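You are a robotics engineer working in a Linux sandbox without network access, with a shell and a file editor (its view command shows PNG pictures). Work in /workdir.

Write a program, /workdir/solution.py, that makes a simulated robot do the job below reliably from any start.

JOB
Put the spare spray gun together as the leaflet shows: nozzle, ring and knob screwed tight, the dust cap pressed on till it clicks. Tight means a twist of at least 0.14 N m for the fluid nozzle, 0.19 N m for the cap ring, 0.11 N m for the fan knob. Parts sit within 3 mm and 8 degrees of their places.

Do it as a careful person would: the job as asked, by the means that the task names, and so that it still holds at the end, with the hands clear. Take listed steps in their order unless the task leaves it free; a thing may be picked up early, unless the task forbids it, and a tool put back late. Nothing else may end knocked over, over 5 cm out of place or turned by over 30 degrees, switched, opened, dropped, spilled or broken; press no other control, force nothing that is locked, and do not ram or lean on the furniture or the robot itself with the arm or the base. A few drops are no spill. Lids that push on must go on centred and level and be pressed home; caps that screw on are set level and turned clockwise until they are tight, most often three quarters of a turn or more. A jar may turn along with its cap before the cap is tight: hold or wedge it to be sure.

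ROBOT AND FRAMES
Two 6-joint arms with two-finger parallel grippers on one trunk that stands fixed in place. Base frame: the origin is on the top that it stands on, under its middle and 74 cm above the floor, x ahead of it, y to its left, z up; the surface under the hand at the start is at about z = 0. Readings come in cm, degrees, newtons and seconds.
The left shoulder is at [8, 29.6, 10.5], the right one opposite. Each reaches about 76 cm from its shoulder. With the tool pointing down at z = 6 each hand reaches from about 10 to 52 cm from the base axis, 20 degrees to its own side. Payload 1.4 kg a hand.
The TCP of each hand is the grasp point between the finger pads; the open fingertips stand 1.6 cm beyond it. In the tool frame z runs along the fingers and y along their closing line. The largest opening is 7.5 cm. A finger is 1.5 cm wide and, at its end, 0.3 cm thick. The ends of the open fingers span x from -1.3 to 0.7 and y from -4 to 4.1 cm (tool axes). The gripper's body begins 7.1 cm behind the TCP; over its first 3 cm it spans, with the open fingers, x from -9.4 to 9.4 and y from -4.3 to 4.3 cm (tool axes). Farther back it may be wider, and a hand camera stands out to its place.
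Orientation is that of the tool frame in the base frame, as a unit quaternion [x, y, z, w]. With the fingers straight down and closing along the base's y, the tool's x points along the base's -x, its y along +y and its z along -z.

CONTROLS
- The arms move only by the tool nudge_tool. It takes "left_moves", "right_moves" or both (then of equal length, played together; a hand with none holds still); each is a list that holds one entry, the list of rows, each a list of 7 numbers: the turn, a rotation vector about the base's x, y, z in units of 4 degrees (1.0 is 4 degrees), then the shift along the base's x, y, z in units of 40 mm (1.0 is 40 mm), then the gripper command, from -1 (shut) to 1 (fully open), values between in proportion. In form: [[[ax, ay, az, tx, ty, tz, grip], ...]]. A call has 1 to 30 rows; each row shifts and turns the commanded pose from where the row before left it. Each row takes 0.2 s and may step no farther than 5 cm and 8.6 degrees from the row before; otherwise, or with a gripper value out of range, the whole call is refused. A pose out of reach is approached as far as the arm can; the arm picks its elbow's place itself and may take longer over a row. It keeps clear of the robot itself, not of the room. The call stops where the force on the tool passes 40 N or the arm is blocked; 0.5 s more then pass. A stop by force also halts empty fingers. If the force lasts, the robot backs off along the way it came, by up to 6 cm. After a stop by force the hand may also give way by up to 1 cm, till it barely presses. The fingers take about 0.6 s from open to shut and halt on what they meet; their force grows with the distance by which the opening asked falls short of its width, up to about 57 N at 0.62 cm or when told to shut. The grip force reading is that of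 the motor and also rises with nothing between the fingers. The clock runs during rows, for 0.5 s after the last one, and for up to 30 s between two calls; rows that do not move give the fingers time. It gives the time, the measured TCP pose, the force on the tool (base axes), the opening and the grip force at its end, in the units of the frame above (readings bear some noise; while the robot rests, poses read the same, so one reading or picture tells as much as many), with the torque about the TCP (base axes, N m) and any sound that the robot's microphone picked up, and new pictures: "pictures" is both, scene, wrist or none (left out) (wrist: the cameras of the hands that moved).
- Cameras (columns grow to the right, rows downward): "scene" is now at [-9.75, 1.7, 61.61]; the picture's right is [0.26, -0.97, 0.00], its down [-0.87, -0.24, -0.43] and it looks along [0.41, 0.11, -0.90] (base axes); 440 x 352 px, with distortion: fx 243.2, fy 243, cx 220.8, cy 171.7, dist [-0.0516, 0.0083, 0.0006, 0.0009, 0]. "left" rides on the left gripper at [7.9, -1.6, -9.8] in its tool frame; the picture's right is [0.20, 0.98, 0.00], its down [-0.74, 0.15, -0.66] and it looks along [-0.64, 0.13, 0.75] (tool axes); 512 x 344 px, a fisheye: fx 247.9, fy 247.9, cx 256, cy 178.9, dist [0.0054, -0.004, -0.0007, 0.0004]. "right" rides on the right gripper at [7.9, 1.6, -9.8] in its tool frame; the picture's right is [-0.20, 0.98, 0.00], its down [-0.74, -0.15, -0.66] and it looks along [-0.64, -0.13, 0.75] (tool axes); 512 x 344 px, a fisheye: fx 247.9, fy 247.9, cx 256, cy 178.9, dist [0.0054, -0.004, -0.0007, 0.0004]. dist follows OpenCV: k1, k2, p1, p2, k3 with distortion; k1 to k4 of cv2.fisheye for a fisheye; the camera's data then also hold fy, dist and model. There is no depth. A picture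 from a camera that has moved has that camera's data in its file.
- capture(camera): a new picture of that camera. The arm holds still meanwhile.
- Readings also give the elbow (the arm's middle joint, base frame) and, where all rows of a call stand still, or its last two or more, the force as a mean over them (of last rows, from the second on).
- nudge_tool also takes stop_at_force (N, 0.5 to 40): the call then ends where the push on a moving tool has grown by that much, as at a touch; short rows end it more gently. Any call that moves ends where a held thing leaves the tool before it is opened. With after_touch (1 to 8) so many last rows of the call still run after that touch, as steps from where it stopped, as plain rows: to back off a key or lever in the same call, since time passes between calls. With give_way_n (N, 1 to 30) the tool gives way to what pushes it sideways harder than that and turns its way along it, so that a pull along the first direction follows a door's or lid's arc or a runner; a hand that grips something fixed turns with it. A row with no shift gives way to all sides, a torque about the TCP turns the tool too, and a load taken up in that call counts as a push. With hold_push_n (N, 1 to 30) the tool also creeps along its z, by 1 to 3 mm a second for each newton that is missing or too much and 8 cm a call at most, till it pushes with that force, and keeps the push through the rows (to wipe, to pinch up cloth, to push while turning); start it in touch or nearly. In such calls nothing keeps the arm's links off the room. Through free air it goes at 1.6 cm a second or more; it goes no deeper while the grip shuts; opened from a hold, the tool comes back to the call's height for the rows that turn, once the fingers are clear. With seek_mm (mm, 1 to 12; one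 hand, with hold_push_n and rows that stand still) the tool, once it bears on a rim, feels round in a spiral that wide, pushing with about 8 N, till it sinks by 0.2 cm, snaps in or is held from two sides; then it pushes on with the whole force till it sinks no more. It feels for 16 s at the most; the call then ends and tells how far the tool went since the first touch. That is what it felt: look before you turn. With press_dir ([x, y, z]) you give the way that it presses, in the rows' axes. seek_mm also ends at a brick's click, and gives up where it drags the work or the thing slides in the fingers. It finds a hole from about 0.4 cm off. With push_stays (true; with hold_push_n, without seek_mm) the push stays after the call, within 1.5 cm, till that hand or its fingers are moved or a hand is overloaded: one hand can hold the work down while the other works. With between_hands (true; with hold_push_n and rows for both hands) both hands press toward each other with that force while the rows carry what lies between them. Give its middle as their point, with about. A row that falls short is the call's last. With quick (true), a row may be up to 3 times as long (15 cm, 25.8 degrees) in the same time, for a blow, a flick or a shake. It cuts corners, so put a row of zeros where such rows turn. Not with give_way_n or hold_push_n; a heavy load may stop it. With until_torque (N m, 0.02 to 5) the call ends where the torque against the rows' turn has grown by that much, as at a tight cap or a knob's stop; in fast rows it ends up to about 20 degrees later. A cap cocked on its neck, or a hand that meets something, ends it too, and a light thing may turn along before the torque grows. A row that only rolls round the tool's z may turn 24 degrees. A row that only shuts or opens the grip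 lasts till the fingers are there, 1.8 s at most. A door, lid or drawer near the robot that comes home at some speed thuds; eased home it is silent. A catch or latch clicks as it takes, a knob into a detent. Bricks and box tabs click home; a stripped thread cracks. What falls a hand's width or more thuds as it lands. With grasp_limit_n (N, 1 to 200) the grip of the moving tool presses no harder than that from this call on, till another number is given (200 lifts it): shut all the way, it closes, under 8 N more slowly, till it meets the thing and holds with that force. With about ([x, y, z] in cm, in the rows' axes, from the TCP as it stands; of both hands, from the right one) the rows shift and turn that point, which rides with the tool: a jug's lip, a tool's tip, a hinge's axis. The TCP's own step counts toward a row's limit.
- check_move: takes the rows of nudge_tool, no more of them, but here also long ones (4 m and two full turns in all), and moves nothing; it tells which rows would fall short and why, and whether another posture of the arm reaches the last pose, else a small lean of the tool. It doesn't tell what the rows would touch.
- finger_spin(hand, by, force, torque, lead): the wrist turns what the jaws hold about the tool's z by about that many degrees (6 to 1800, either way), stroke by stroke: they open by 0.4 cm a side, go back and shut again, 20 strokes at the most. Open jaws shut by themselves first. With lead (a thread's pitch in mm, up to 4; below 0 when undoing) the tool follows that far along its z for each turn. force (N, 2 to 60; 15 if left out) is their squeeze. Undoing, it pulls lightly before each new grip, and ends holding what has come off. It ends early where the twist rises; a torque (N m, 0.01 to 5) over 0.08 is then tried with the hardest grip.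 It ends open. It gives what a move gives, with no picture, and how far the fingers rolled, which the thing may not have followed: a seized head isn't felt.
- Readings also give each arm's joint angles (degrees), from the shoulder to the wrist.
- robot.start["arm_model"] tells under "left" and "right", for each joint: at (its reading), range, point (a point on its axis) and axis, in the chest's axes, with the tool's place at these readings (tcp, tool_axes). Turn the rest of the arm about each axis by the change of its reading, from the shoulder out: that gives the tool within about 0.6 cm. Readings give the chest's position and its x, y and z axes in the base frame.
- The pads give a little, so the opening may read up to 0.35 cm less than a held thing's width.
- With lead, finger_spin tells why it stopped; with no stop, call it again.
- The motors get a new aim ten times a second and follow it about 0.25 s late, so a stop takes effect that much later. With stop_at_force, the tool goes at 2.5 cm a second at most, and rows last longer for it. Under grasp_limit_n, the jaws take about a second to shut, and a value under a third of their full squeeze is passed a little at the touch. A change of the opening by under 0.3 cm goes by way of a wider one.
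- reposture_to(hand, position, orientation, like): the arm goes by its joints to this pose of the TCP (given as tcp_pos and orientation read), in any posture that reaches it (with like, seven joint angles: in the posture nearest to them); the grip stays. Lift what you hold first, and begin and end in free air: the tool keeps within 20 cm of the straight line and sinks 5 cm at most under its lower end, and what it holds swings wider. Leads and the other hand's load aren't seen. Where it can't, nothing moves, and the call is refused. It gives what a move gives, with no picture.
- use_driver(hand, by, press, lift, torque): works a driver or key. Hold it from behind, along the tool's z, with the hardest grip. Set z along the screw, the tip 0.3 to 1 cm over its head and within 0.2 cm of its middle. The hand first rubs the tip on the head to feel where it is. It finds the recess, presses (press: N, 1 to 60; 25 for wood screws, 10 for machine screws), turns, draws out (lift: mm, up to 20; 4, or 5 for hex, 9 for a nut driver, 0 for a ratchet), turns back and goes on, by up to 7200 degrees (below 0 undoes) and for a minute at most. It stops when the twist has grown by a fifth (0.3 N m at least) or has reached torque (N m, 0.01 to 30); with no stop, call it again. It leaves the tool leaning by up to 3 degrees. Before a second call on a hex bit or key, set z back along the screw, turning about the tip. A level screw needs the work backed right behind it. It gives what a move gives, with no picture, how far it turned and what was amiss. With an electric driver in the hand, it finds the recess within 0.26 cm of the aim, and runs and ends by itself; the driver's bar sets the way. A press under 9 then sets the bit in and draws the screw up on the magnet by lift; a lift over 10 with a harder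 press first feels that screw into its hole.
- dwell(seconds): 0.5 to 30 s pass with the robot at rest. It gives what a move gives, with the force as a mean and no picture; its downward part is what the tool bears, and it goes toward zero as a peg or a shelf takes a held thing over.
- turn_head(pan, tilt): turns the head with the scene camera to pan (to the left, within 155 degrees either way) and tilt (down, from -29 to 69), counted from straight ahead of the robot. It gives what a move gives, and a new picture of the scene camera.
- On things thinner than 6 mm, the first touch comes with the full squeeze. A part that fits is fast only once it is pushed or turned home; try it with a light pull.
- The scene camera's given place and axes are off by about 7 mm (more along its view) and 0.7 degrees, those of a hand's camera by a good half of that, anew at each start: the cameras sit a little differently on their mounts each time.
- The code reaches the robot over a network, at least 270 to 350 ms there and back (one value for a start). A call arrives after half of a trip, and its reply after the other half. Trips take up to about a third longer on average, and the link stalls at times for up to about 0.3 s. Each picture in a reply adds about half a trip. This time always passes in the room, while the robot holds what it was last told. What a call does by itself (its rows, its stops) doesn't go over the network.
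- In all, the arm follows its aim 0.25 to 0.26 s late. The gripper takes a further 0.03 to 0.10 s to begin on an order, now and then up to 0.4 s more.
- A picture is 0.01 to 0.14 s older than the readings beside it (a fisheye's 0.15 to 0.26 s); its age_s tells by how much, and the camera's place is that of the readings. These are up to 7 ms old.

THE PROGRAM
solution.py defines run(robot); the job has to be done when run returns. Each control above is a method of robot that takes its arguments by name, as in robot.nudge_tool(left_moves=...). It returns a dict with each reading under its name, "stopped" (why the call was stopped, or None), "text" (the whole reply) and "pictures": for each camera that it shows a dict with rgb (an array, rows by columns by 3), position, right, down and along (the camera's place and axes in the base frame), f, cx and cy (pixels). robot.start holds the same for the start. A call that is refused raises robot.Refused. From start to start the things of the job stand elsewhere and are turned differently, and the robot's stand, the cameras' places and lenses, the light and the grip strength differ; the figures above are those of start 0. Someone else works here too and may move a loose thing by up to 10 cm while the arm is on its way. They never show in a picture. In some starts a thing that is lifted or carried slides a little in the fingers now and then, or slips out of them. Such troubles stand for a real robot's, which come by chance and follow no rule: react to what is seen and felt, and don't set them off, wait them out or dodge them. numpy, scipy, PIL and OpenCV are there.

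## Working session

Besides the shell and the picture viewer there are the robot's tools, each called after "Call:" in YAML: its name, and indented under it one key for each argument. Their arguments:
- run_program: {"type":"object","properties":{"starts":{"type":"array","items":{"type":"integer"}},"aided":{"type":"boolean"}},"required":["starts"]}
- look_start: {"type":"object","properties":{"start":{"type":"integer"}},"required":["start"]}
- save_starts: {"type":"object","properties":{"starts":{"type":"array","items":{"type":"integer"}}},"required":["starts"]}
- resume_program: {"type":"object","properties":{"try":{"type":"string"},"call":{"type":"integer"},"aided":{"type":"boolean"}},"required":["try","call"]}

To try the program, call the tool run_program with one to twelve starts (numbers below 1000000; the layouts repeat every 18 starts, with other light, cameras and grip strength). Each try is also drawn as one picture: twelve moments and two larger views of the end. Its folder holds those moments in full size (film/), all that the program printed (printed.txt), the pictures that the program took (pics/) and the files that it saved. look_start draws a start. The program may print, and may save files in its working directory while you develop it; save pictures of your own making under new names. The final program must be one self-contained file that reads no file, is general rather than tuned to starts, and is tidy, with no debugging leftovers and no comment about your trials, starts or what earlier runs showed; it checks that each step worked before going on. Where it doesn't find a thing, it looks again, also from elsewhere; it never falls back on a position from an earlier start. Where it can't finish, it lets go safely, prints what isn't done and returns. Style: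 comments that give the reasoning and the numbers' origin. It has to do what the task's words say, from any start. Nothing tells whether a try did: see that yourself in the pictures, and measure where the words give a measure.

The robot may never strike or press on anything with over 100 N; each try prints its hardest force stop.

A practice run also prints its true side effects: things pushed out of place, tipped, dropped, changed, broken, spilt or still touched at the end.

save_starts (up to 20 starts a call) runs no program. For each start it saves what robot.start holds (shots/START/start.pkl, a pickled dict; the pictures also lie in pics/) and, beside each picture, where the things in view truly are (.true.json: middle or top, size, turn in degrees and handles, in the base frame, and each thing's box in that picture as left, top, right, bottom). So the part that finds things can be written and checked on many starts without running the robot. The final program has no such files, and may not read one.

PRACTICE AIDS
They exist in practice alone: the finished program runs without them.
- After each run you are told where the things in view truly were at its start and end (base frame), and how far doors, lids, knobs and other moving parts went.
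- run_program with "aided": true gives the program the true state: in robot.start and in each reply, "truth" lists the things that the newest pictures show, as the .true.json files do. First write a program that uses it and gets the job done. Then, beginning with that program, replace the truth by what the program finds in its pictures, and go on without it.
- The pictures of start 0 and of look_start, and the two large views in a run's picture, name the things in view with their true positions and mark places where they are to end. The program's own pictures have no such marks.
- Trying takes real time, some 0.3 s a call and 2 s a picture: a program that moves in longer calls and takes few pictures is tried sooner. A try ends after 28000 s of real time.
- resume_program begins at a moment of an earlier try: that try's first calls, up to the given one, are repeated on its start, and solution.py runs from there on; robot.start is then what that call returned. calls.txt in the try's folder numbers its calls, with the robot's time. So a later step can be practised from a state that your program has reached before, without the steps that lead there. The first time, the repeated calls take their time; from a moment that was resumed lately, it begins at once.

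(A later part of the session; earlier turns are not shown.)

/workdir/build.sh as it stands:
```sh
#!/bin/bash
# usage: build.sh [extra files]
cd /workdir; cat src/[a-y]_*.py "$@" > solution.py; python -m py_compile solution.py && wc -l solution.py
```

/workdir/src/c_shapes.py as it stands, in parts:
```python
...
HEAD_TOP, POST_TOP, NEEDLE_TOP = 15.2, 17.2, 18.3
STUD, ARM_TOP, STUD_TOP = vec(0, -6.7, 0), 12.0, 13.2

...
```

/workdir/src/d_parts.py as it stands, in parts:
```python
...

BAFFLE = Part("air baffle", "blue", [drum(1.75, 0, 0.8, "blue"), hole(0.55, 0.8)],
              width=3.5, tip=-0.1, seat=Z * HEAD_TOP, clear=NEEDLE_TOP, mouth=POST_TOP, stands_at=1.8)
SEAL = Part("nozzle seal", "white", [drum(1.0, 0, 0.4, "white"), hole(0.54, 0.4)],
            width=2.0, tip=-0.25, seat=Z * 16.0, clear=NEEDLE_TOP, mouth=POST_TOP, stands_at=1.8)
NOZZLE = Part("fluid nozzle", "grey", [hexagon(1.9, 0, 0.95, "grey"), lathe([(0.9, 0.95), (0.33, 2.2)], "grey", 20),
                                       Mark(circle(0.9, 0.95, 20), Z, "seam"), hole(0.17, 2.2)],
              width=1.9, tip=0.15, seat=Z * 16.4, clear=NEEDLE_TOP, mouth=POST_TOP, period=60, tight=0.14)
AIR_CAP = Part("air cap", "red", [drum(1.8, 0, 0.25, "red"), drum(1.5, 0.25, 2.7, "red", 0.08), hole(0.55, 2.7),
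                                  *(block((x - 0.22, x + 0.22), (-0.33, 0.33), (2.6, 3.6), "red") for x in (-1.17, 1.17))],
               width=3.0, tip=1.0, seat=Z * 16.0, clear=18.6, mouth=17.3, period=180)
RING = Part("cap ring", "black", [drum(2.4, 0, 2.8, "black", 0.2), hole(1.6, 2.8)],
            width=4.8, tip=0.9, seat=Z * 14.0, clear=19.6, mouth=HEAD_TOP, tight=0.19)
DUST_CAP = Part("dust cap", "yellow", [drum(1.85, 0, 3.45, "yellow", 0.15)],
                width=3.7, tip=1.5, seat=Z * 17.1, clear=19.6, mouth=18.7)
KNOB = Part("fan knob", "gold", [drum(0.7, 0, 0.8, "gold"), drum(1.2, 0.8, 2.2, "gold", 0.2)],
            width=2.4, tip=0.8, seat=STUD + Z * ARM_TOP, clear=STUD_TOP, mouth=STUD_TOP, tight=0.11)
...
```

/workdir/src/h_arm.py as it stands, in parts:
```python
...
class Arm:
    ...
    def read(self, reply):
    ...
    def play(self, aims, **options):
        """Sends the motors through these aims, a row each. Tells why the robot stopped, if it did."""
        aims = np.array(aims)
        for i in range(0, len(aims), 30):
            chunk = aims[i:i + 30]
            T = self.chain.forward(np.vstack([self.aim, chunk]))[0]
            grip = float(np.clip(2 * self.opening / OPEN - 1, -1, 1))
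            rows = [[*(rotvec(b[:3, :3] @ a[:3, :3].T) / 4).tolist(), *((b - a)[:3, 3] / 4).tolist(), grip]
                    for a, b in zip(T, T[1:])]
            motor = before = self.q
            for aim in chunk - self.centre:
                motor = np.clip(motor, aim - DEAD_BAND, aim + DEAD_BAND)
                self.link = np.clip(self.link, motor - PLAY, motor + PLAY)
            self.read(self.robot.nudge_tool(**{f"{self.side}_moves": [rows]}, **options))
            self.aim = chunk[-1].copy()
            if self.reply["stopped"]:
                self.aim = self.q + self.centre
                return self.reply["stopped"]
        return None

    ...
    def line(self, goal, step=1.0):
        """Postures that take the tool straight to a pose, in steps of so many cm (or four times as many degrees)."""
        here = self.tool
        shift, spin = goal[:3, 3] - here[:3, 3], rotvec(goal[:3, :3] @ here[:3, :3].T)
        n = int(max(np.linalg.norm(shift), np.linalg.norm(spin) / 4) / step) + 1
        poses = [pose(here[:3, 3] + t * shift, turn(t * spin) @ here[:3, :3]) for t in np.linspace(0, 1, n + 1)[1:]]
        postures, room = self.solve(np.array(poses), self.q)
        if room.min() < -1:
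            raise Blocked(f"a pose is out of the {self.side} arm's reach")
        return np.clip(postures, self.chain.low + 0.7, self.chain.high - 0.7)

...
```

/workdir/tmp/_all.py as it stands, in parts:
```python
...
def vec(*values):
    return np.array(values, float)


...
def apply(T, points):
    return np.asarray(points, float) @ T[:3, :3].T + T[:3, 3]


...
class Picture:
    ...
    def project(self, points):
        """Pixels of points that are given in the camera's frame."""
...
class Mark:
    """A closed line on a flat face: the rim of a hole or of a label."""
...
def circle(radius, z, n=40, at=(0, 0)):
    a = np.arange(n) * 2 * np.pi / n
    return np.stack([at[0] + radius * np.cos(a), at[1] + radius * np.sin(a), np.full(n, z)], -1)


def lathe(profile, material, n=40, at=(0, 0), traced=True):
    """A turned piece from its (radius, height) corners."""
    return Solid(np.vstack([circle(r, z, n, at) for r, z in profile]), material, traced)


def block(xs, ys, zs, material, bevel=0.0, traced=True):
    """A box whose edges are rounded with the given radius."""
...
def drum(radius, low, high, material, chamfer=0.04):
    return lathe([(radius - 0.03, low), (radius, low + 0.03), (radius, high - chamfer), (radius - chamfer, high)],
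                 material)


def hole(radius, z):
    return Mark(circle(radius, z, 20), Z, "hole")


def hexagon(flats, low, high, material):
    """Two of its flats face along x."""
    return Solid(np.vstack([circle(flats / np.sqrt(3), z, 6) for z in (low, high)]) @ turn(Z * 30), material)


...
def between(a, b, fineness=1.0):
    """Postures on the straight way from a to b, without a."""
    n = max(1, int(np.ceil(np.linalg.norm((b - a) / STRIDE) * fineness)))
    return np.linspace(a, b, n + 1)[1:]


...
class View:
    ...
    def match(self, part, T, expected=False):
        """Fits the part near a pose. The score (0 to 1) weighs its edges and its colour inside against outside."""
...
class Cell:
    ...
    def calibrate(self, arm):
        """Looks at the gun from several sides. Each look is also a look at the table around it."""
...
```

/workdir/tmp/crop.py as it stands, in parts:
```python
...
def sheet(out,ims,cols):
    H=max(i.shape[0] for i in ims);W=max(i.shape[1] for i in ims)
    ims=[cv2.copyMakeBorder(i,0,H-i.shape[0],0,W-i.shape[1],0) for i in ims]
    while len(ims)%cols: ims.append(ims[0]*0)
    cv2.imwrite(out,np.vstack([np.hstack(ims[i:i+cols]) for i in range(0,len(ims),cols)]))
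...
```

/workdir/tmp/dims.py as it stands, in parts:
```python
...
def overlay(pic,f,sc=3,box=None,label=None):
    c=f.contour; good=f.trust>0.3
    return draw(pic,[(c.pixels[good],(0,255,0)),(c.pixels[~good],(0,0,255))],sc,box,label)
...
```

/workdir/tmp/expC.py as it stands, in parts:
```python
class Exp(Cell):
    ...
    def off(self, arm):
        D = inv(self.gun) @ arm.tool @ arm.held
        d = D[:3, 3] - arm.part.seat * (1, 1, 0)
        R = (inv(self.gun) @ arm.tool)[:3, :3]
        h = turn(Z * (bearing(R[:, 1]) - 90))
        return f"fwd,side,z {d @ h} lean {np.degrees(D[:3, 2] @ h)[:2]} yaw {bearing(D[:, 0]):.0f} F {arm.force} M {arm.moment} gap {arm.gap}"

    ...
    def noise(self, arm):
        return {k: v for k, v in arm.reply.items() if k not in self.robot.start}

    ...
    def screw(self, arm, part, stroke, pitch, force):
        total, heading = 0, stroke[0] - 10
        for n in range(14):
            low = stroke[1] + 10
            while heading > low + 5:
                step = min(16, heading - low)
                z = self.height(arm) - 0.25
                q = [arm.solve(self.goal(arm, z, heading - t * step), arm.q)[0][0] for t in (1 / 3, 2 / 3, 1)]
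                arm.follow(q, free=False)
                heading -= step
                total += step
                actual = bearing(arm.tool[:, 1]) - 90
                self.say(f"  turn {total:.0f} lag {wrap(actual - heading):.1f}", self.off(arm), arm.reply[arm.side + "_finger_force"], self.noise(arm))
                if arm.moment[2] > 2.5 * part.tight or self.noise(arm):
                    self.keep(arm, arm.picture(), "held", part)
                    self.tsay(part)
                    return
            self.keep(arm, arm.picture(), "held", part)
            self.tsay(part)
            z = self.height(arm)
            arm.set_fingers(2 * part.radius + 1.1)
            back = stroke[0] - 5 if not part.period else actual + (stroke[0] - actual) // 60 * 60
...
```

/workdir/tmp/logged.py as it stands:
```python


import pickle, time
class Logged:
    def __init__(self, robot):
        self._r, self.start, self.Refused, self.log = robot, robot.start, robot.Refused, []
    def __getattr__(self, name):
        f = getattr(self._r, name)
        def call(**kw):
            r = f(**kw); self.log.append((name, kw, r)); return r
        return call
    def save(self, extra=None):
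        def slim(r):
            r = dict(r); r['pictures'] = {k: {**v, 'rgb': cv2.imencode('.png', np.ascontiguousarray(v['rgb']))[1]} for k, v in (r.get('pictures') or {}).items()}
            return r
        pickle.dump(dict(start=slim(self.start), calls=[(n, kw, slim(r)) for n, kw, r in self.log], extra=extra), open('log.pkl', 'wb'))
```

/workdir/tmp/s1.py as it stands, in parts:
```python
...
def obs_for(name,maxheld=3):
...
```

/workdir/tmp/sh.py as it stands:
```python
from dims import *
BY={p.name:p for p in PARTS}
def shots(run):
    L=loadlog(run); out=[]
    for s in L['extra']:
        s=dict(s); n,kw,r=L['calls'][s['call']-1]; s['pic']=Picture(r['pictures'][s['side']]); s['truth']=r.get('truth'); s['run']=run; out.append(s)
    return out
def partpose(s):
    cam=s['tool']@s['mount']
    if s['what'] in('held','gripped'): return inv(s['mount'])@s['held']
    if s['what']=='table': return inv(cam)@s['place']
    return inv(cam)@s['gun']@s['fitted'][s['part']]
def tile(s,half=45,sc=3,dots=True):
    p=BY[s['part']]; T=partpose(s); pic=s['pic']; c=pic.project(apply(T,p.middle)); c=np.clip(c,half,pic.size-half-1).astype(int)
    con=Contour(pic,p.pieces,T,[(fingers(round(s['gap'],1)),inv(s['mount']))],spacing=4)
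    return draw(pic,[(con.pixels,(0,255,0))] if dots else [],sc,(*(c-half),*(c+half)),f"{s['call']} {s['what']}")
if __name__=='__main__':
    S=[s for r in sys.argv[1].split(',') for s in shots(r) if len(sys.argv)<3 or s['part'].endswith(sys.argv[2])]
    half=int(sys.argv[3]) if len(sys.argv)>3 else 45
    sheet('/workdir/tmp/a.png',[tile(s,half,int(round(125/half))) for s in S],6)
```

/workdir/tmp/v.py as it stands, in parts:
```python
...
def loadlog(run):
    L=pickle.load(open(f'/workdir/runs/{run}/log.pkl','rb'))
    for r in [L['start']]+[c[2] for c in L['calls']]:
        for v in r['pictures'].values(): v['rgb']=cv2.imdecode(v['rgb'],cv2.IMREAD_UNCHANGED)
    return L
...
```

View /workdir/tmp/a.png

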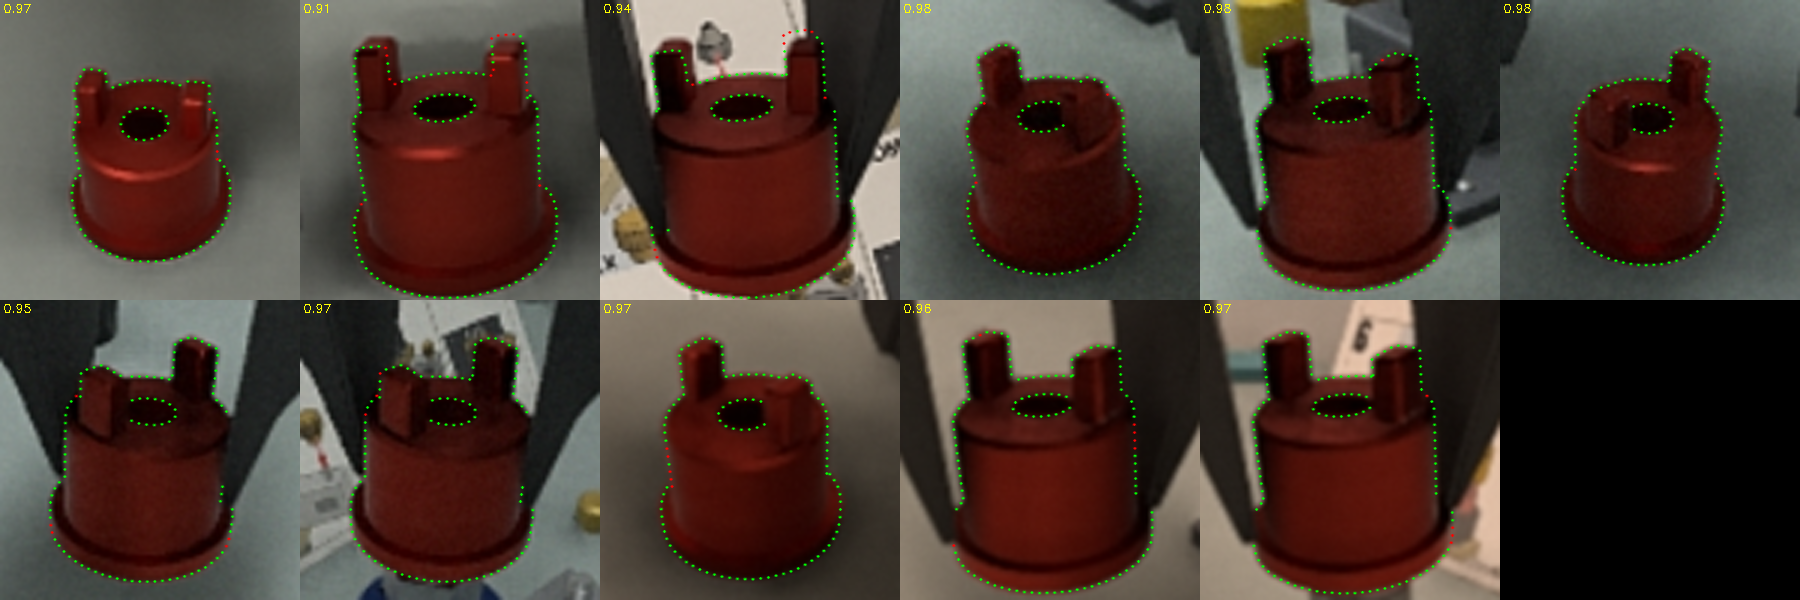

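```bash
cd /workdir; cat > tmp/s2.py <<'E'
from s1 import *
def ring(P,o):
    g=type('g',(),P)
    return [lathe([(2.4-g.b,0),(2.4,g.b),(2.4,g.H-g.cz),(2.4-g.cr,g.H)],'black'),hole(g.h,g.H)],o['others']
def dust(P,o):
    g=type('g',(),P)
    return [lathe([(g.r0,0),(1.85,g.H-g.cz),(1.85-g.cr,g.H)],'yellow')],o['others']
def knob(P,o):
    g=type('g',(),P)
    return [drum(g.r,0,g.z,'gold'),lathe([(1.2-g.b,g.z),(1.2,g.z+g.b),(1.2,g.H-g.c),(1.2-g.c,g.H)],'gold')],o['others']
def noz(P,o):
    g=type('g',(),P)
    return [hexagon(1.9,0,g.z,'grey'),lathe([(g.r,g.z),(g.t,g.H)],'grey',20),Mark(circle(g.r,g.z,20),Z,'seam'),hole(g.h,g.H)],o['others']
def baf(P,o):
    g=type('g',(),P)
    return [drum(1.75,0,g.H,'blue'),hole(g.h,g.H)],o['others']
def seal(P,o):
    g=type('g',(),P)
    return [drum(1.0,0,g.H,'white'),hole(g.h,g.H)],o['others']
ims=[]
for name,b,P in (('cap ring',ring,dict(b=.05,H=2.8,cz=.2,cr=.2,h=1.6)),('dust cap',dust,dict(r0=1.85,H=3.45,cz=.15,cr=.15)),('fan knob',knob,dict(r=.7,z=.8,b=.05,H=2.2,c=.2)),
  ('fluid nozzle',noz,dict(z=.95,r=.9,t=.33,H=2.2,h=.17)),('air baffle',baf,dict(H=.8,h=.55)),('nozzle seal',seal,dict(H=.4,h=.54))):
    O=obs_for(name); print(name,len(O))
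    calibrate(b,P,O,list(P),iters=4,reach=3,verbose=False); print(np.mean([o['fit'].support for o in O]).round(2))
    for o in O[1::max(1,len(O)//6)][:6]:
        h=75 if name in('cap ring','dust cap') else 50
        c=np.clip(o['pic'].project(apply(o['T'],BY[name].middle)),h+1,o['pic'].size-h-2).astype(int); ims.append(overlay(o['pic'],o['fit'],150//h,(*(c-h),*(c+h)),f"{o['fit'].support:.2f}"))
sheet('/workdir/tmp/b.png',ims[12:],6)
E
python tmp/s2.py
```

```text
cap ring 12
b=0.142(0.038), H=2.884(0.033), cz=0.244(0.023), cr=0.178(0.012), h=1.584(0.007)
0.97
dust cap 6
r0=1.851(0.016), H=3.445(0.034), cz=0.196(0.044), cr=0.156(0.038)
0.98
fan knob 6
r=0.739(0.014), z=0.767(0.085), b=0.111(0.093), H=2.191(0.032), c=0.301(0.036)
0.93
fluid nozzle 24
z=1.041(0.012), r=0.931(0.006), t=0.310(0.008), H=2.207(0.016), h=0.175(0.006)
0.84
air baffle 36
H=0.792(0.009), h=0.520(0.004)
0.98
nozzle seal 33
H=0.406(0.010), h=0.532(0.005)
0.94
```

View /workdir/tmp/b.png

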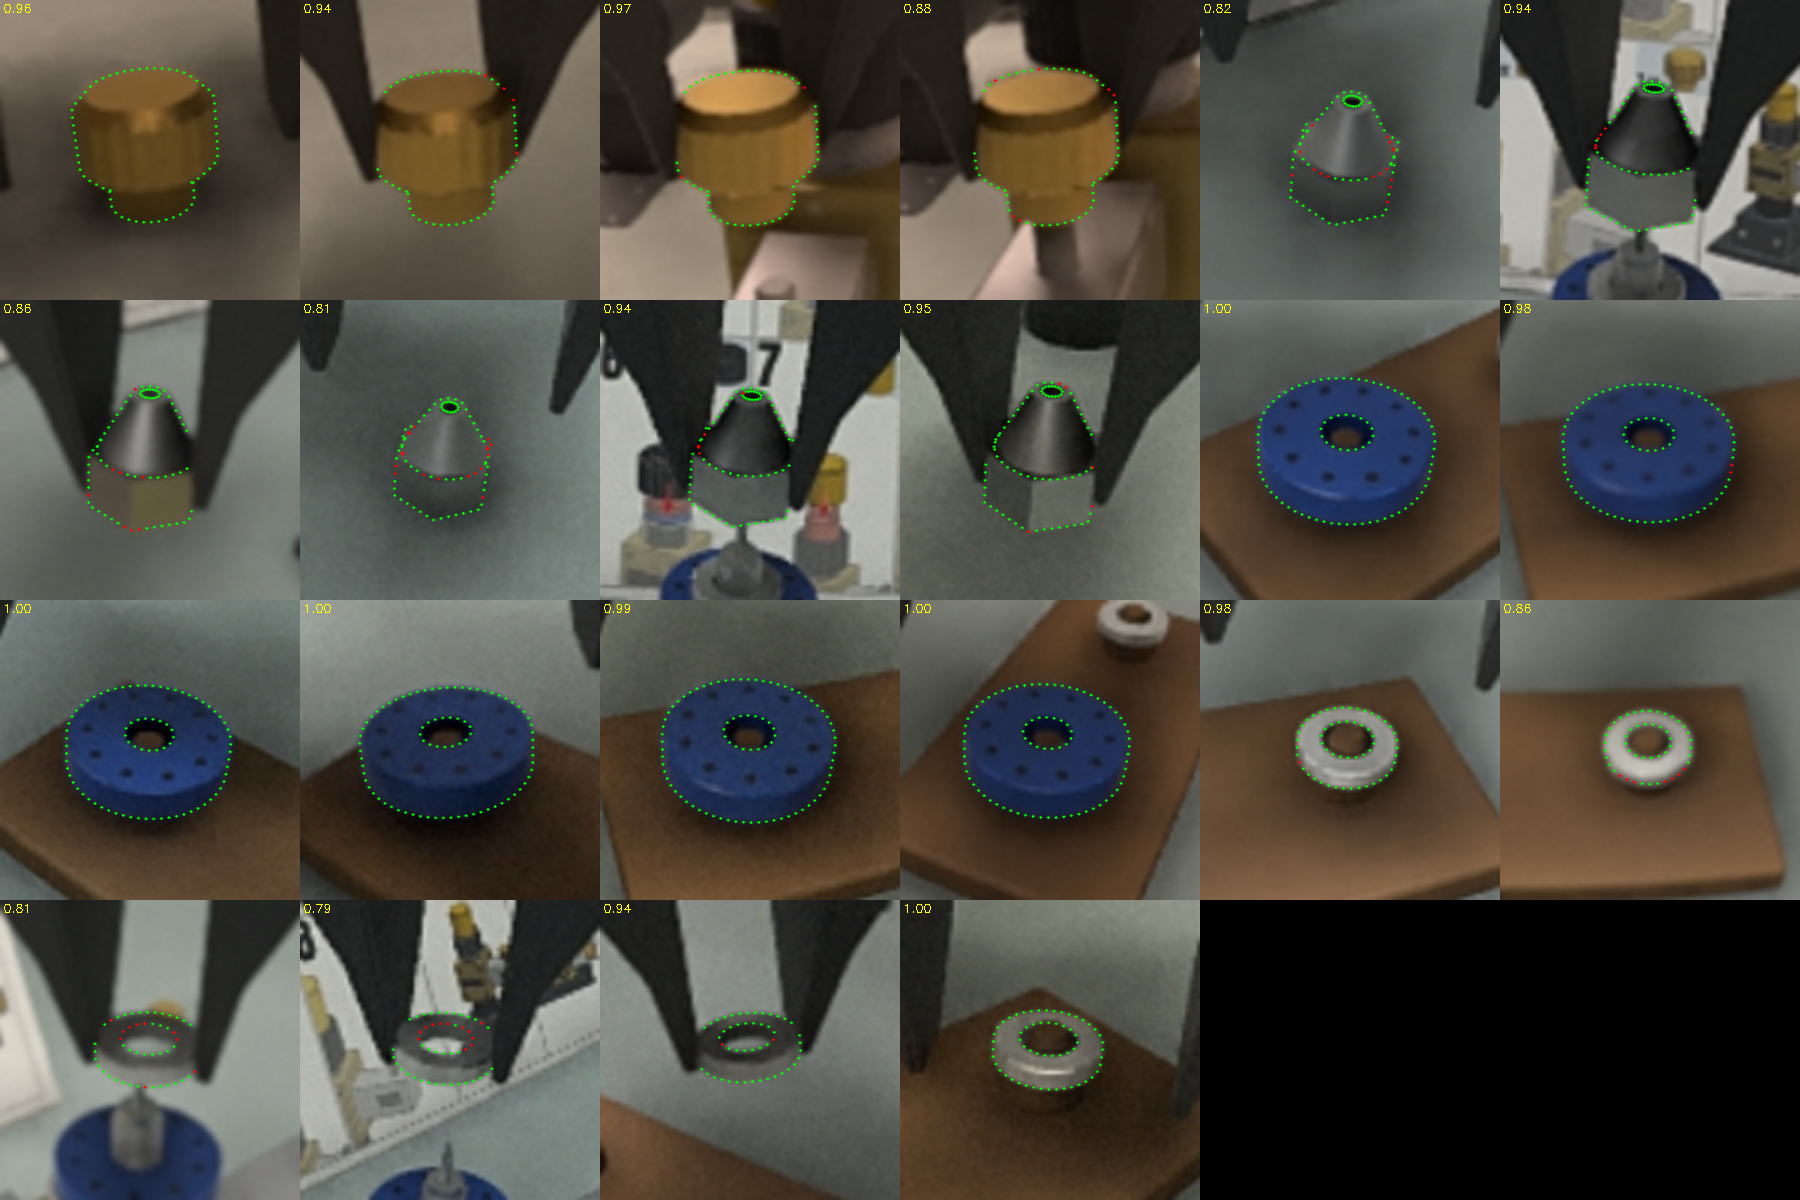

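```bash
cd /workdir; python - <<'E'
import sys; sys.path.insert(0,'tmp')
from v import *
import collections
keys=collections.Counter()
for s in (11,4,9):
    L=loadlog(f'010_start{s}')
    for n,kw,r in L['calls']:
        for k in r:
            if k not in L['start']: keys[(n,k)]+=1
print(keys)
L=loadlog('010_start11')
print(L['calls'][240][2]['text'])
import re
lines=collections.Counter(re.sub(r'[-\d.]+','#',l)[:110] for s in (11,4,9,7,8,15) for n,kw,r in loadlog(f'010_start{s}')['calls'] for l in r['text'].split('\n'))
for l,c in lines.items():
    if not re.match(r'(left|right)_',l): print(c,l)
E
```

```text
Counter({('nudge_tool', "left joints allow a turn about the tool's z of"): 297, ('capture', 'taken'): 204, ('nudge_tool', "right joints allow a turn about the tool's z of"): 127, ('nudge_tool', 'left_mean force'): 48, ('nudge_tool', 'right_mean force'): 48, ('nudge_tool', 'stopped in row 22 (right hand)'): 1})
time_s: 385.9
left_tcp_pos: [28.98, 30.31, 34.17]
left_orientation: [-0.006, 0.909, 0.005, 0.417]
left_ft_force: [0.6, 0.1, -0.6]
left_moment: [-0.01, -0.06, 0.01]
left_finger_gap: 7.41
left_finger_force: 0.0
left_joint angles: [-0.5, -25.1, 0.0, 80.8, 75.0, 90.3, 0.0]
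left_elbow: [-3.21, 29.89, 34.39]
right_tcp_pos: [25.95, 3.46, 20.72]
right_orientation: [-0.492, 0.83, 0.13, 0.23]
right_ft_force: [-0.3, 0.2, 7.3]
right_moment: [-0.26, 0.15, -0.03]
right_finger_gap: 3.57
right_finger_force: 41.4
right_joint angles: [59.2, 9.4, 0.0, 78.0, 62.0, 89.5, -2.0]
right_elbow: [9.21, -24.59, 36.49]
right joints allow a turn about the tool's z of: [120.0, -120.0]
chest position: [0.02, 0.01, 10.51]
chest axes: [[1.0, 0.0, 0.0001], [0.0, 1.0, 0.0], [-0.0001, 0.0, 1.0]]
head pan, tilt: [-12.1, 55.3]
629 time_s: #
212 right joints allow a turn about the tool's z of: [#, #]
629 chest position: [#, #, #]
629 chest axes: [[#, #, #], [#, #, #], [#, #, #]]
629 head pan, tilt: [#, #]
417 left joints allow a turn about the tool's z of: [#, #]
315 taken
1 stopped in row # (right hand): the held thing left the tool; the commanded pose is now the measured one
1 right hand out of reach, approached as far as the arm can: row # (row #: joint # at its end (# is at the shoul
```

```bash
cd /workdir; python - <<'E'
import re
p='src/d_parts.py'; s=open(p).read()
s=s.replace('hole(0.55, 0.8)','hole(0.52, 0.8)').replace('hole(0.54, 0.4)','hole(0.53, 0.4)')
s=s.replace('''[hexagon(1.9, 0, 0.95, "grey"), lathe([(0.9, 0.95), (0.33, 2.2)], "grey", 20),
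                                       Mark(circle(0.9, 0.95, 20), Z, "seam"), hole(0.17, 2.2)]''','''[hexagon(1.9, 0, 1.02, "grey"), lathe([(0.93, 1.02), (0.31, 2.2)], "grey", 20),
                                       Mark(circle(0.93, 1.02, 20), Z, "seam"), hole(0.17, 2.2)]''')
s=s.replace('''[drum(1.8, 0, 0.25, "red"), drum(1.5, 0.25, 2.7, "red", 0.08), hole(0.55, 2.7),
                                  *(block((x - 0.22, x + 0.22), (-0.33, 0.33), (2.6, 3.6), "red") for x in (-1.17, 1.17))],
               width=3.0, tip=1.0''','''[drum(1.8, 0, 0.48, "red"), drum(1.51, 0.48, 2.55, "red", 0.1), hole(0.5, 2.55),
                                  *(block((x - 0.24, x + 0.24), (-0.36, 0.36), (2.5, 3.6), "red", 0.05) for x in (-1.1, 1.1))],
               width=3.0, tip=1.0''')
s=s.replace('[drum(2.4, 0, 2.8, "black", 0.2), hole(1.6, 2.8)]','[lathe([(2.3, 0), (2.4, 0.1), (2.4, 2.6), (2.22, 2.82)], "black"), hole(1.58, 2.82)]')
s=s.replace('drum(1.85, 0, 3.45, "yellow", 0.15)','drum(1.85, 0, 3.45, "yellow", 0.17)')
s=s.replace('[drum(0.7, 0, 0.8, "gold"), drum(1.2, 0.8, 2.2, "gold", 0.2)]','[drum(0.73, 0, 0.8, "gold"), lathe([(1.1, 0.78), (1.2, 0.88), (1.2, 1.9), (0.9, 2.2)], "gold")]')
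open(p,'w').write(s)
p='src/c_shapes.py'; s=open(p).read()
s=s.replace('vec(0, -6.7, 0)','vec(0, -6.62, 0)'); open(p,'w').write(s)
p='tmp/expC.py'; s=open(p).read()
s=s.replace("if k not in self.robot.start}","if k not in self.robot.start and 'joints allow' not in k and 'mean force' not in k}")
s=s.replace("for n in range(14):","for n in range(22):")
s=s.replace("if arm.moment[2] > 2.5 * part.tight or self.noise(arm):","if arm.moment[2] > 0.25 + 1.5 * part.tight or self.noise(arm):")
open(p,'w').write(s)
p='src/h_arm.py'; s=open(p).read()
s=s.replace('''        aims = np.array(aims)
        for i in range(0, len(aims), 30):''','''        aims = np.vstack([between(a, b, 0.8) for a, b in zip([self.aim, *aims], aims)])
        for i in range(0, len(aims), 30):''')
s=s.replace("if room.min() < -1:","if room.min() < -4:")
open(p,'w').write(s)
E
./build.sh tmp/logged.py tmp/expC.py
```

```text
1616 solution.py
```

Call:
run_program:
  starts: [7,9,4,11,8,1]
  aided: true

```text
start 7: the program ran to its end; ended at 1557 s after 955 calls; force stops 0; side effects: none; picture: runs/011_start7/film.png
truly, at the start (base frame, cm): air baffle middle [26.2, 27.3, 2.2], turned -81.0 degrees; nozzle seal middle [27.1, 21.2, 2.0], turned -81.0 degrees; air cap middle [42.2, -31.4, 1.8], turned -123.0 degrees; fluid nozzle middle [38.1, 12.1, 1.1], turned -83.0 degrees; cap ring middle [23.7, -19.7, 1.4], turned 97.0 degrees; dust cap middle [15.4, -8.4, 1.7], turned 4.0 degrees; fan knob middle [31.1, -29.7, 1.1], turned 82.0 degrees; peg board middle [26.6, 24.3, 1.2], turned -81.0 degrees; leaflet middle [54.1, 5.8, 13.3], turned -87.0 degrees; sealed lacquer tin middle [65.5, -49.0, 3.9], turned -130.0 degrees; painted swatch middle [66.5, 56.0, 0.9], turned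 -65.0 degrees
truly, at the end (base frame, cm): cap ring middle [25.5, 4.0, 15.4], turned 164.0 degrees; dust cap middle [25.5, 4.0, 18.6], turned 26.0 degrees; fan knob middle [25.5, -2.6, 13.1], turned -172.0 degrees; leaflet middle [54.1, 5.8, 13.3], turned -87.0 degrees; peg board middle [26.6, 24.3, 1.2], turned -81.0 degrees
d(f"the {self.side} arm was stopped: {stopped}")
<run_path>.Blocked: the right arm was stopped: stopped in row 4 (right hand): the held thing left the tool; the commanded pose is now the measured one

start 9: the program ran to its end; ended at 1432 s after 933 calls; force stops 0; side effects: none; picture: runs/011_start9/film.png
truly, at the start (base frame, cm): air baffle middle [31.7, 29.1, 2.2], turned -85.0 degrees; nozzle seal middle [32.2, 23.0, 2.0], turned -85.0 degrees; air cap middle [14.9, -7.1, 1.8], turned 108.0 degrees; fluid nozzle middle [35.4, 14.1, 1.1], turned 22.0 degrees; cap ring middle [24.2, -33.6, 1.4], turned 94.0 degrees; dust cap middle [22.9, 16.4, 1.7], turned 128.0 degrees; fan knob middle [47.8, -15.6, 1.1], turned -136.0 degrees; peg board middle [32.0, 26.1, 1.2], turned -85.0 degrees; leaflet middle [54.2, 15.3, 13.3], turned -88.0 degrees; sealed lacquer tin middle [65.5, -49.0, 3.9], turned -130.0 degrees; painted swatch middle [66.5, 56.0, 0.9], turned -65.0 degrees
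truly, at the end (base frame, cm): air baffle middle [25.5, 4.1, 15.6], turned -59.0 degrees; nozzle seal middle [25.5, 4.0, 16.2], turned 149.0 degrees; air cap middle [25.5, 4.0, 17.8], turned 87.0 degrees; fluid nozzle middle [25.5, 4.0, 17.5], turned 23.0 degrees; cap ring middle [25.5, 4.0, 15.4], turned -120.0 degrees; dust cap middle [25.5, 4.0, 18.6], turned 117.0 degrees; fan knob middle [25.5, -2.6, 13.3], turned 36.0 degrees; peg board middle [32.0, 26.1, 1.2], turned -85.0 degrees; leaflet middle [54.2, 15.3, 13.3], turned -88.0 degrees

start 4: the program ran to its end; ended at 1365 s after 863 calls; force stops 0; side effects: none; picture: runs/011_start4/film.png
truly, at the start (base frame, cm): air baffle middle [32.2, 31.1, 2.2], turned -89.0 degrees; nozzle seal middle [32.2, 24.9, 2.0], turned -89.0 degrees; air cap middle [12.6, 0.4, 1.8], turned 71.0 degrees; fluid nozzle middle [40.9, 20.9, 1.1], turned 35.0 degrees; cap ring middle [25.8, -16.6, 1.4], turned 174.0 degrees; dust cap middle [40.9, 8.1, 1.7], turned -42.0 degrees; fan knob middle [40.4, -20.3, 1.1], turned -112.0 degrees; peg board middle [32.2, 28.1, 1.2], turned -89.0 degrees; leaflet middle [58.0, -6.8, 13.3], turned -84.0 degrees; sealed lacquer tin middle [70.5, -49.0, 3.9], turned -130.0 degrees; painted swatch middle [71.5, 56.0, 0.9], turned -65.0 degrees
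truly, at the end (base frame, cm): cap ring middle [30.5, 4.0, 15.9], turned -31.0 degrees; dust cap middle [30.5, 3.9, 19.0], turned 32.0 degrees; fan knob middle [30.5, -2.6, 13.5], turned -122.0 degrees; peg board middle [32.2, 28.1, 1.2], turned -89.0 degrees

start 11: the program ran to its end; ended at 476 s after 321 calls; force stops 0; side effects: none; picture: runs/011_start11/film.png
truly, at the start (base frame, cm): air baffle middle [33.5, 18.1, 2.2], turned -83.0 degrees; nozzle seal middle [34.2, 12.0, 2.0], turned -83.0 degrees; air cap middle [14.7, 7.0, 1.8], turned -77.0 degrees; fluid nozzle middle [17.5, -5.9, 1.1], turned 20.0 degrees; cap ring middle [27.4, -21.5, 1.4], turned 104.0 degrees; fan knob middle [16.6, -23.2, 1.1], turned 137.0 degrees; peg board middle [33.9, 15.2, 1.2], turned -83.0 degrees; leaflet middle [56.5, 7.9, 13.3], turned -94.0 degrees; sealed lacquer tin middle [65.5, -49.0, 3.9], turned -130.0 degrees; painted swatch middle [66.5, 56.0, 0.9], turned -65.0 degrees
truly, at the end (base frame, cm): air baffle middle [25.4, 4.0, 15.6], turned -103.0 degrees; nozzle seal middle [25.5, 4.0, 16.2], turned -100.0 degrees; air cap middle [14.7, 7.0, 1.8], turned -77.0 degrees; fluid nozzle middle [25.5, 4.0, 17.5], turned 64.0 degrees; cap ring middle [27.4, -21.5, 1.4], turned 104.0 degrees; dust cap middle [16.4, -37.1, 1.7], turned -129.0 degrees; fan knob middle [16.6, -23.2, 1.1], turned 137.0 degrees; peg board middle [33.8, 15.2, 1.2], turned -83.0 degrees; leaflet middle [56.5, 7.9, 13.3], turned -94.0 degrees
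ked(f"the {self.side} arm was stopped: {stopped}")
<run_path>.Blocked: the left arm was stopped: stopped in row 4 (left hand): the held thing left the tool; the commanded pose is now the measured one

start 8: the program ran to its end; ended at 179 s after 100 calls; force stops 0; side effects: none; picture: runs/011_start8/film.png
truly, at the start (base frame, cm): air baffle middle [21.7, 29.1, 2.2], turned -71.0 degrees; nozzle seal middle [23.7, 23.2, 2.0], turned -71.0 degrees; air cap middle [38.1, 6.9, 1.8], turned 170.0 degrees; fluid nozzle middle [11.2, 12.0, 1.1], turned 57.0 degrees; cap ring middle [33.8, -15.4, 1.4], turned 92.0 degrees; dust cap middle [11.5, -3.8, 1.7], turned 8.0 degrees; fan knob middle [24.7, -13.9, 1.1], turned -108.0 degrees; peg board middle [22.7, 26.3, 1.2], turned -71.0 degrees; leaflet middle [56.7, 2.4, 13.3], turned -93.0 degrees; sealed lacquer tin middle [65.5, -49.0, 3.9], turned -130.0 degrees; painted swatch middle [66.5, 56.0, 0.9], turned -65.0 degrees
truly, at the end (base frame, cm): air baffle middle [25.5, 4.0, 15.6], turned -67.0 degrees; nozzle seal middle [25.5, 4.0, 16.2], turned -139.0 degrees; air cap middle [38.1, 6.9, 1.8], turned 170.0 degrees; fluid nozzle middle [9.4, 18.9, 1.1], turned 66.0 degrees; cap ring middle [33.8, -15.4, 1.4], turned 92.0 degrees; dust cap middle [11.5, -3.8, 1.7], turned 8.0 degrees; fan knob middle [24.7, -13.9, 1.1], turned -108.0 degrees; peg board middle [22.7, 26.3, 1.2], turned -72.0 degrees
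n.py", line 1412, in plan
    at_pick = Grips(arm, part, self.places[part][:3, 3], 4, ("table",))
                               ~~~~~~~~~~~^^^^^^
KeyError: <<run_path>.Part object at 0x7fe571ffe490>

start 1: the program ran to its end; ended at 1021 s after 672 calls; force stops 0; side effects: none; picture: runs/011_start1/film.png
truly, at the start (base frame, cm): air baffle middle [29.5, 30.0, 2.2], turned -59.0 degrees; nozzle seal middle [32.8, 24.7, 2.0], turned -59.0 degrees; air cap middle [27.6, -23.4, 1.8], turned -117.0 degrees; fluid nozzle middle [21.2, 32.0, 1.1], turned 136.0 degrees; cap ring middle [41.8, 4.2, 1.4], turned -16.0 degrees; dust cap middle [11.6, -11.5, 1.7], turned 149.0 degrees; fan knob middle [44.7, 22.4, 1.1], turned -168.0 degrees; peg board middle [31.1, 27.4, 1.2], turned -59.0 degrees; leaflet middle [61.0, 13.1, 13.3], turned -87.0 degrees; sealed lacquer tin middle [70.5, -44.0, 3.9], turned -130.0 degrees
truly, at the end (base frame, cm): cap ring middle [30.5, 9.0, 15.4], turned -29.0 degrees; dust cap middle [30.5, 9.0, 18.6], turned -169.0 degrees; fan knob middle [45.1, 23.9, 1.2], turned 157.0 degrees; peg board middle [31.1, 27.4, 1.2], turned -59.0 degrees; leaflet middle [61.0, 13.1, 13.3], turned -87.0 degrees
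ked(f"the {self.side} arm was stopped: {stopped}")
<run_path>.Blocked: the left arm was stopped: stopped in row 4 (left hand): the held thing left the tool; the commanded pose is now the measured one
```

```bash
cd /workdir; f(){ grep -E "turn|truth|regrip|down|^\[[0-9]+\] [a-z]" runs/011_start$1/dbg.txt | sed -n "/\] $2 \(left\|right\)/,/\] $3 \(left\|right\)/p" | sed -e 's/fwd,side,z//; s/  */ /g; s/{}//g; s/\[ /[/g' | cut -c1-150; }; f 7 "fluid nozzle" "air cap" | head -75
```

```text
[88] fluid nozzle left 25 -44 -52 [3. -102.] t 138.9
[94] truth fluid nozzle ([38.1, 12.1, 1.1], [0.0, 2.2], -83.0, 0, )
[100] truth fluid nozzle ([38.3, 12.3, 6.2], [5.1, 7.3], -80.0, 0, )
[111] down 17.20 [0.02 -0.01 17.27] lean [-0.21 0.19] yaw 84 F [1.8 -2.2 2.2] M [0.02 0.07 0. ] gap 1.83 
[112] down 16.90 [-0. 0.01 17.11] lean [-0.13 0. ] yaw 84 F [0.6 -0.4 1.5] M [0.08 0.09 -0.04] gap 1.83 
[113] down 16.60 [-0.07 0. 16.78] lean [-0.15 0.28] yaw 83 F [2.3 -4. 4.7] M [0.06 0.06 0.03] gap 1.83 
[114] down 16.30 [-0.01 0.02 16.75] lean [-0.49 0.41] yaw 83 F [-1.2 -0.9 4.8] M [0.03 -0.01 -0.03] gap 1.83 
[115] truth fluid nozzle ([25.5, 4.0, 17.8], [16.7, 18.9], -36.0, 0, )
[116] turn 16 lag -0.0 [-0.13 -0.03 16.82] lean [-0.14 0.42] yaw 68 F [-0.2 -1.3 1.3] M [-0.04 0.05 0.1 ] gap 1.83 23.4 
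[117] turn 32 lag 0.5 [-0.1 -0.05 16.84] lean [-0.17 0.4 ] yaw 52 F [0.9 -2.1 2.3] M [0.02 0.09 0.04] gap 1.83 23.7 
[118] turn 48 lag 0.1 [-0.09 -0.1 16.83] lean [-0.28 0.38] yaw 36 F [1.9 -2.4 3.9] M [0.15 0.1 0.06] gap 1.83 23.7 
[119] turn 64 lag 0.7 [-0.1 -0.02 16.82] lean [-0.3 -0.02] yaw 20 F [-3.3 1.8 -1.6] M [-0.07 0.05 0.06] gap 1.83 23.8 
[120] turn 80 lag 0.3 [-0.05 -0.08 16.81] lean [-0.32 -0.09] yaw 4 F [-2.9 1.2 -3. ] M [0.11 0.08 0.06] gap 1.83 23.1 
[121] truth fluid nozzle ([25.5, 4.0, 17.8], [16.7, 18.9], -116.0, 0, )
[125] truth fluid nozzle ([25.5, 4.0, 17.8], [16.7, 18.9], -116.0, 0, )
[126] regrip [-0.13 0.01 16.67] lean [0.46 -0.15] yaw 64 F [1. -1.5 3. ] M [0.01 0.06 -0.03] gap 1.86
[127] turn 96 lag 0.3 [-0.11 0.01 16.68] lean [-0.25 0.16] yaw 48 F [0.6 -2.6 3.7] M [0.16 0.1 0.06] gap 1.86 23.7 
[128] turn 112 lag 0.5 [-0.11 0.01 16.67] lean [0.15 0.06] yaw 32 F [0.3 -0.9 2.2] M [0.06 0.07 0.05] gap 1.86 24.0 
[129] turn 128 lag 0.5 [-0.13 -0.02 16.64] lean [0.08 0.02] yaw 16 F [-3.3 2.2 -1.2] M [-0.15 -0.06 0.06] gap 1.86 23.8 
[130] turn 144 lag 0.9 [-0.11 -0.05 16.63] lean [-0.03 0.02] yaw 1 F [-1.8 0.7 -0.8] M [0. 0.01 0.05] gap 1.86 24.0 
[131] truth fluid nozzle ([25.5, 4.0, 17.8], [16.7, 18.9], -179.0, 0, )
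[134] truth fluid nozzle ([25.5, 4.0, 17.8], [16.7, 18.9], -179.0, 0, )
[135] regrip [-0. 0.03 16.66] lean [0.04 -0.05] yaw 61 F [-1. 1.5 -0.8] M [-0.01 -0.04 -0.05] gap 1.86
[136] turn 160 lag 0.5 [0.03 0.04 16.65] lean [-0.5 0.03] yaw 45 F [-0.5 0. 1. ] M [-0.01 0. 0.03] gap 1.86 23.7 
[137] turn 176 lag 0.4 [0.04 0. 16.64] lean [-0.18 0.09] yaw 29 F [-4.9 2.7 -0.2] M [-0.21 -0.11 0.11] gap 1.86 24.1 
[138] turn 192 lag 0.5 [0.04 -0.03 16.62] lean [-0.38 0.05] yaw 13 F [-1.9 1.5 0.3] M [-0.13 -0.04 0.05] gap 1.86 24.1 
[139] turn 206 lag 0.2 [0.02 -0.04 16.61] lean [-0.06 0.16] yaw -1 F [-3.5 1.7 0.1] M [-0.14 -0.08 0.05] gap 1.86 24.5 
[140] truth fluid nozzle ([25.5, 4.0, 17.7], [16.6, 18.8], 119.0, 0, )
[146] truth fluid nozzle ([25.5, 4.0, 17.7], [16.6, 18.8], 119.0, 0, )
[147] regrip [0.01 0.02 16.71] lean [-0.36 -0.12] yaw 59 F [1. 1.2 1.4] M [-0.11 0.13 -0.04] gap 1.86
[148] turn 222 lag 0.2 [0.03 0.02 16.69] lean [-0.63 0.01] yaw 43 F [1.3 -3.2 2.1] M [0.18 0.06 0.1 ] gap 1.86 23.6 
[149] turn 238 lag 0.5 [0.01 0.06 16.67] lean [-0.35 -0.15] yaw 27 F [-2.2 0.4 -0.7] M [-0.04 0.09 0.04] gap 1.86 23.7 
[150] turn 254 lag 0.1 [0.02 -0.03 16.66] lean [-0.46 -0.01] yaw 11 F [-2.2 0.3 -0.8] M [0.08 0.01 0.05] gap 1.86 23.6 
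[151] turn 266 lag 0.7 [-0.04 0.05 16.67] lean [-0.14 -0.24] yaw -1 F [-3. 2.3 -1.2] M [-0.11 0. 0.06] gap 1.86 24.2 
[152] truth fluid nozzle ([25.5, 4.0, 17.7], [16.6, 18.8], 59.0, 0, )
[158] truth fluid nozzle ([25.5, 4.0, 17.7], [16.6, 18.8], 59.0, 0, )
[159] regrip [-0.12 0.02 16.63] lean [0.14 0.26] yaw 60 F [1.4 -1.6 0. ] M [0.04 0.02 -0.04] gap 1.86
[160] turn 282 lag 0.0 [-0.09 -0.03 16.61] lean [-0.36 0.34] yaw 43 F [1.1 -1.9 2.9] M [0.2 0.06 0. ] gap 1.86 24.1 
[161] turn 298 lag 0.3 [-0.09 -0.03 16.61] lean [-0.44 0.18] yaw 28 F [-2.3 1.5 0.4] M [0.07 0.08 0.07] gap 1.86 24.0 
[162] turn 314 lag 0.2 [-0.09 -0.07 16.6 ] lean [-0.34 -0.04] yaw 11 F [-3.7 1.6 0.6] M [-0.08 -0.09 0.08] gap 1.86 24.3 
[163] turn 327 lag 0.4 [-0.07 -0.07 16.6 ] lean [-0.37 -0.07] yaw -1 F [-0.6 0.4 -0.4] M [-0.02 0.04 0.04] gap 1.86 23.9 
[164] truth fluid nozzle ([25.5, 4.0, 17.7], [16.6, 18.8], -1.0, 0, )
[168] truth fluid nozzle ([25.5, 4.0, 17.7], [16.6, 18.8], -1.0, 0, )
[169] regrip [-0.02 -0. 16.59] lean [0.67 0.11] yaw 59 F [-0.3 -0.2 -0.7] M [0.03 -0.1 0.05] gap 1.86
[170] turn 343 lag 0.0 [-0.01 -0.02 16.57] lean [-0.25 0.19] yaw 43 F [-0.4 -1.5 2.9] M [-0.02 -0.16 0.08] gap 1.86 24.2 
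[171] turn 359 lag 0.1 [0. -0.04 16.56] lean [-0.21 0.12] yaw 27 F [-2.2 0.7 -0.7] M [0.01 0.03 0.02] gap 1.86 23.6 
[172] turn 375 lag -0.3 [0.02 -0.02 16.56] lean [-0.34 0.16] yaw 11 F [-2.6 0.3 -0.1] M [0.1 0.03 0.05] gap 1.86 23.8 
[173] turn 388 lag 0.1 [0.02 -0.04 16.55] lean [-0.22 -0.02] yaw -1 F [-3.1 0.6 -0.1] M [0.01 0.08 0.05] gap 1.86 23.7 
[174] truth fluid nozzle ([25.5, 4.0, 17.7], [16.6, 18.8], -61.0, 0, )
[177] truth fluid nozzle ([25.5, 4.0, 17.7], [16.6, 18.8], -61.0, 0, )
[178] regrip [-0.01 -0.03 16.58] lean [0.36 -0.09] yaw 58 F [-0.6 0.6 -0.8] M [-0.06 0.03 0. ] gap 1.86
[179] turn 404 lag 0.2 [0.03 0.01 16.56] lean [-0.51 0.06] yaw 43 F [1.7 -2.7 3.1] M [0.07 0.12 0.06] gap 1.86 23.9 
[180] turn 420 lag 0.1 [0.03 -0.02 16.55] lean [-0.4 0. ] yaw 27 F [-2.1 1.3 0. ] M [0.04 0.06 0.03] gap 1.86 23.8 
[181] turn 436 lag 0.2 [0.01 0.03 16.54] lean [-0.11 -0.12] yaw 11 F [-2.7 2.3 0.5] M [-0.11 -0.19 0.05] gap 1.86 23.9 
[182] turn 448 lag 0.4 [0. -0. 16.53] lean [-0.17 -0.07] yaw -1 F [-4.7 1.6 -0.4] M [0.11 -0.09 0.08] gap 1.86 23.8 
[183] truth fluid nozzle ([25.5, 4.0, 17.7], [16.6, 18.8], -121.0, 0, )
[187] truth fluid nozzle ([25.5, 4.0, 17.7], [16.6, 18.8], -121.0, 0, )
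[188] regrip [0.04 -0.01 16.46] lean [-0.16 -0.06] yaw 59 F [1.7 -0.7 0.6] M [0.02 0.08 -0.06] gap 1.86
[189] turn 464 lag -0.1 [0.05 0.04 16.49] lean [-0.48 -0.14] yaw 43 F [1.7 -3.4 3.8] M [0.14 0.16 0.05] gap 1.86 24.3 
[190] turn 480 lag -0.0 [0.05 0.01 16.48] lean [-0.48 -0.15] yaw 27 F [-1.7 0.9 -0.6] M [0.07 0. 0.08] gap 1.86 24.1 
[191] turn 496 lag 0.3 [0.03 0.06 16.46] lean [-0.31 -0.26] yaw 11 F [-2.4 1.6 0.1] M [-0.06 -0.03 0.07] gap 1.86 23.6 
[192] turn 508 lag 0.1 [0.02 0.01 16.44] lean [-0.34 -0.31] yaw -1 F [-3.2 0.6 0. ] M [0.12 0.02 0.05] gap 1.86 24.0 
[193] truth fluid nozzle ([25.5, 4.0, 17.7], [16.6, 18.8], 179.0, 0, )
[196] truth fluid nozzle ([25.5, 4.0, 17.7], [16.6, 18.8], 179.0, 0, )
[197] regrip [-0.06 0.01 16.44] lean [0.16 -0.37] yaw 59 F [-0.6 1.7 0.6] M [0.08 -0.07 -0.02] gap 1.86
[198] turn 524 lag -0.2 [-0.03 -0.03 16.41] lean [-0.12 0.04] yaw 42 F [1.5 -2.3 2.9] M [0.1 0.03 0.05] gap 1.86 25.0 
[199] turn 540 lag -0.1 [-0.01 -0.05 16.41] lean [-0.24 0.19] yaw 27 F [-2.2 0.3 0. ] M [0.06 0.08 0.04] gap 1.86 24.9 
[200] turn 556 lag 0.4 [-0.03 -0.02 16.43] lean [-0.2 -0.04] yaw 11 F [-2.2 2.1 -0.2] M [-0.02 0. 0.05] gap 1.86 24.7 
[201] turn 568 lag 0.1 [-0.04 -0.04 16.43] lean [-0.21 -0.11] yaw -1 F [-3.5 1.2 -0.2] M [0.01 -0.11 0.03] gap 1.86 24.9 
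[202] truth fluid nozzle ([25.5, 4.0, 17.6], [16.5, 18.7], 119.0, 0, )
[205] truth fluid nozzle ([25.5, 4.0, 17.6], [16.5, 18.7], 119.0, 0, )
[206] regrip [-0.02 -0.02 16.51] lean [0.17 -0.04] yaw 58 F [-1.5 2.3 0.4] M [-0.15 0.03 -0.02] gap 1.86
[207] turn 584 lag 0.0 [-0.01 -0.03 16.52] lean [-0.54 0.16] yaw 43 F [1.6 -3.4 3. ] M [0.14 0.08 0.06] gap 1.86 25.2 
[208] turn 600 lag 0.2 [0. -0.05 16.5 ] lean [-0.45 0.15] yaw 27 F [-3. 1.2 -0.6] M [-0.03 0.11 0.05] gap 1.86 25.0 
[209] turn 616 lag 0.3 [-0.02 -0.04 16.49] lean [-0.34 0.09] yaw 11 F [-2.7 0.9 0.9] M [0.08 0.01 0.05] gap 1.86 25.3 
```

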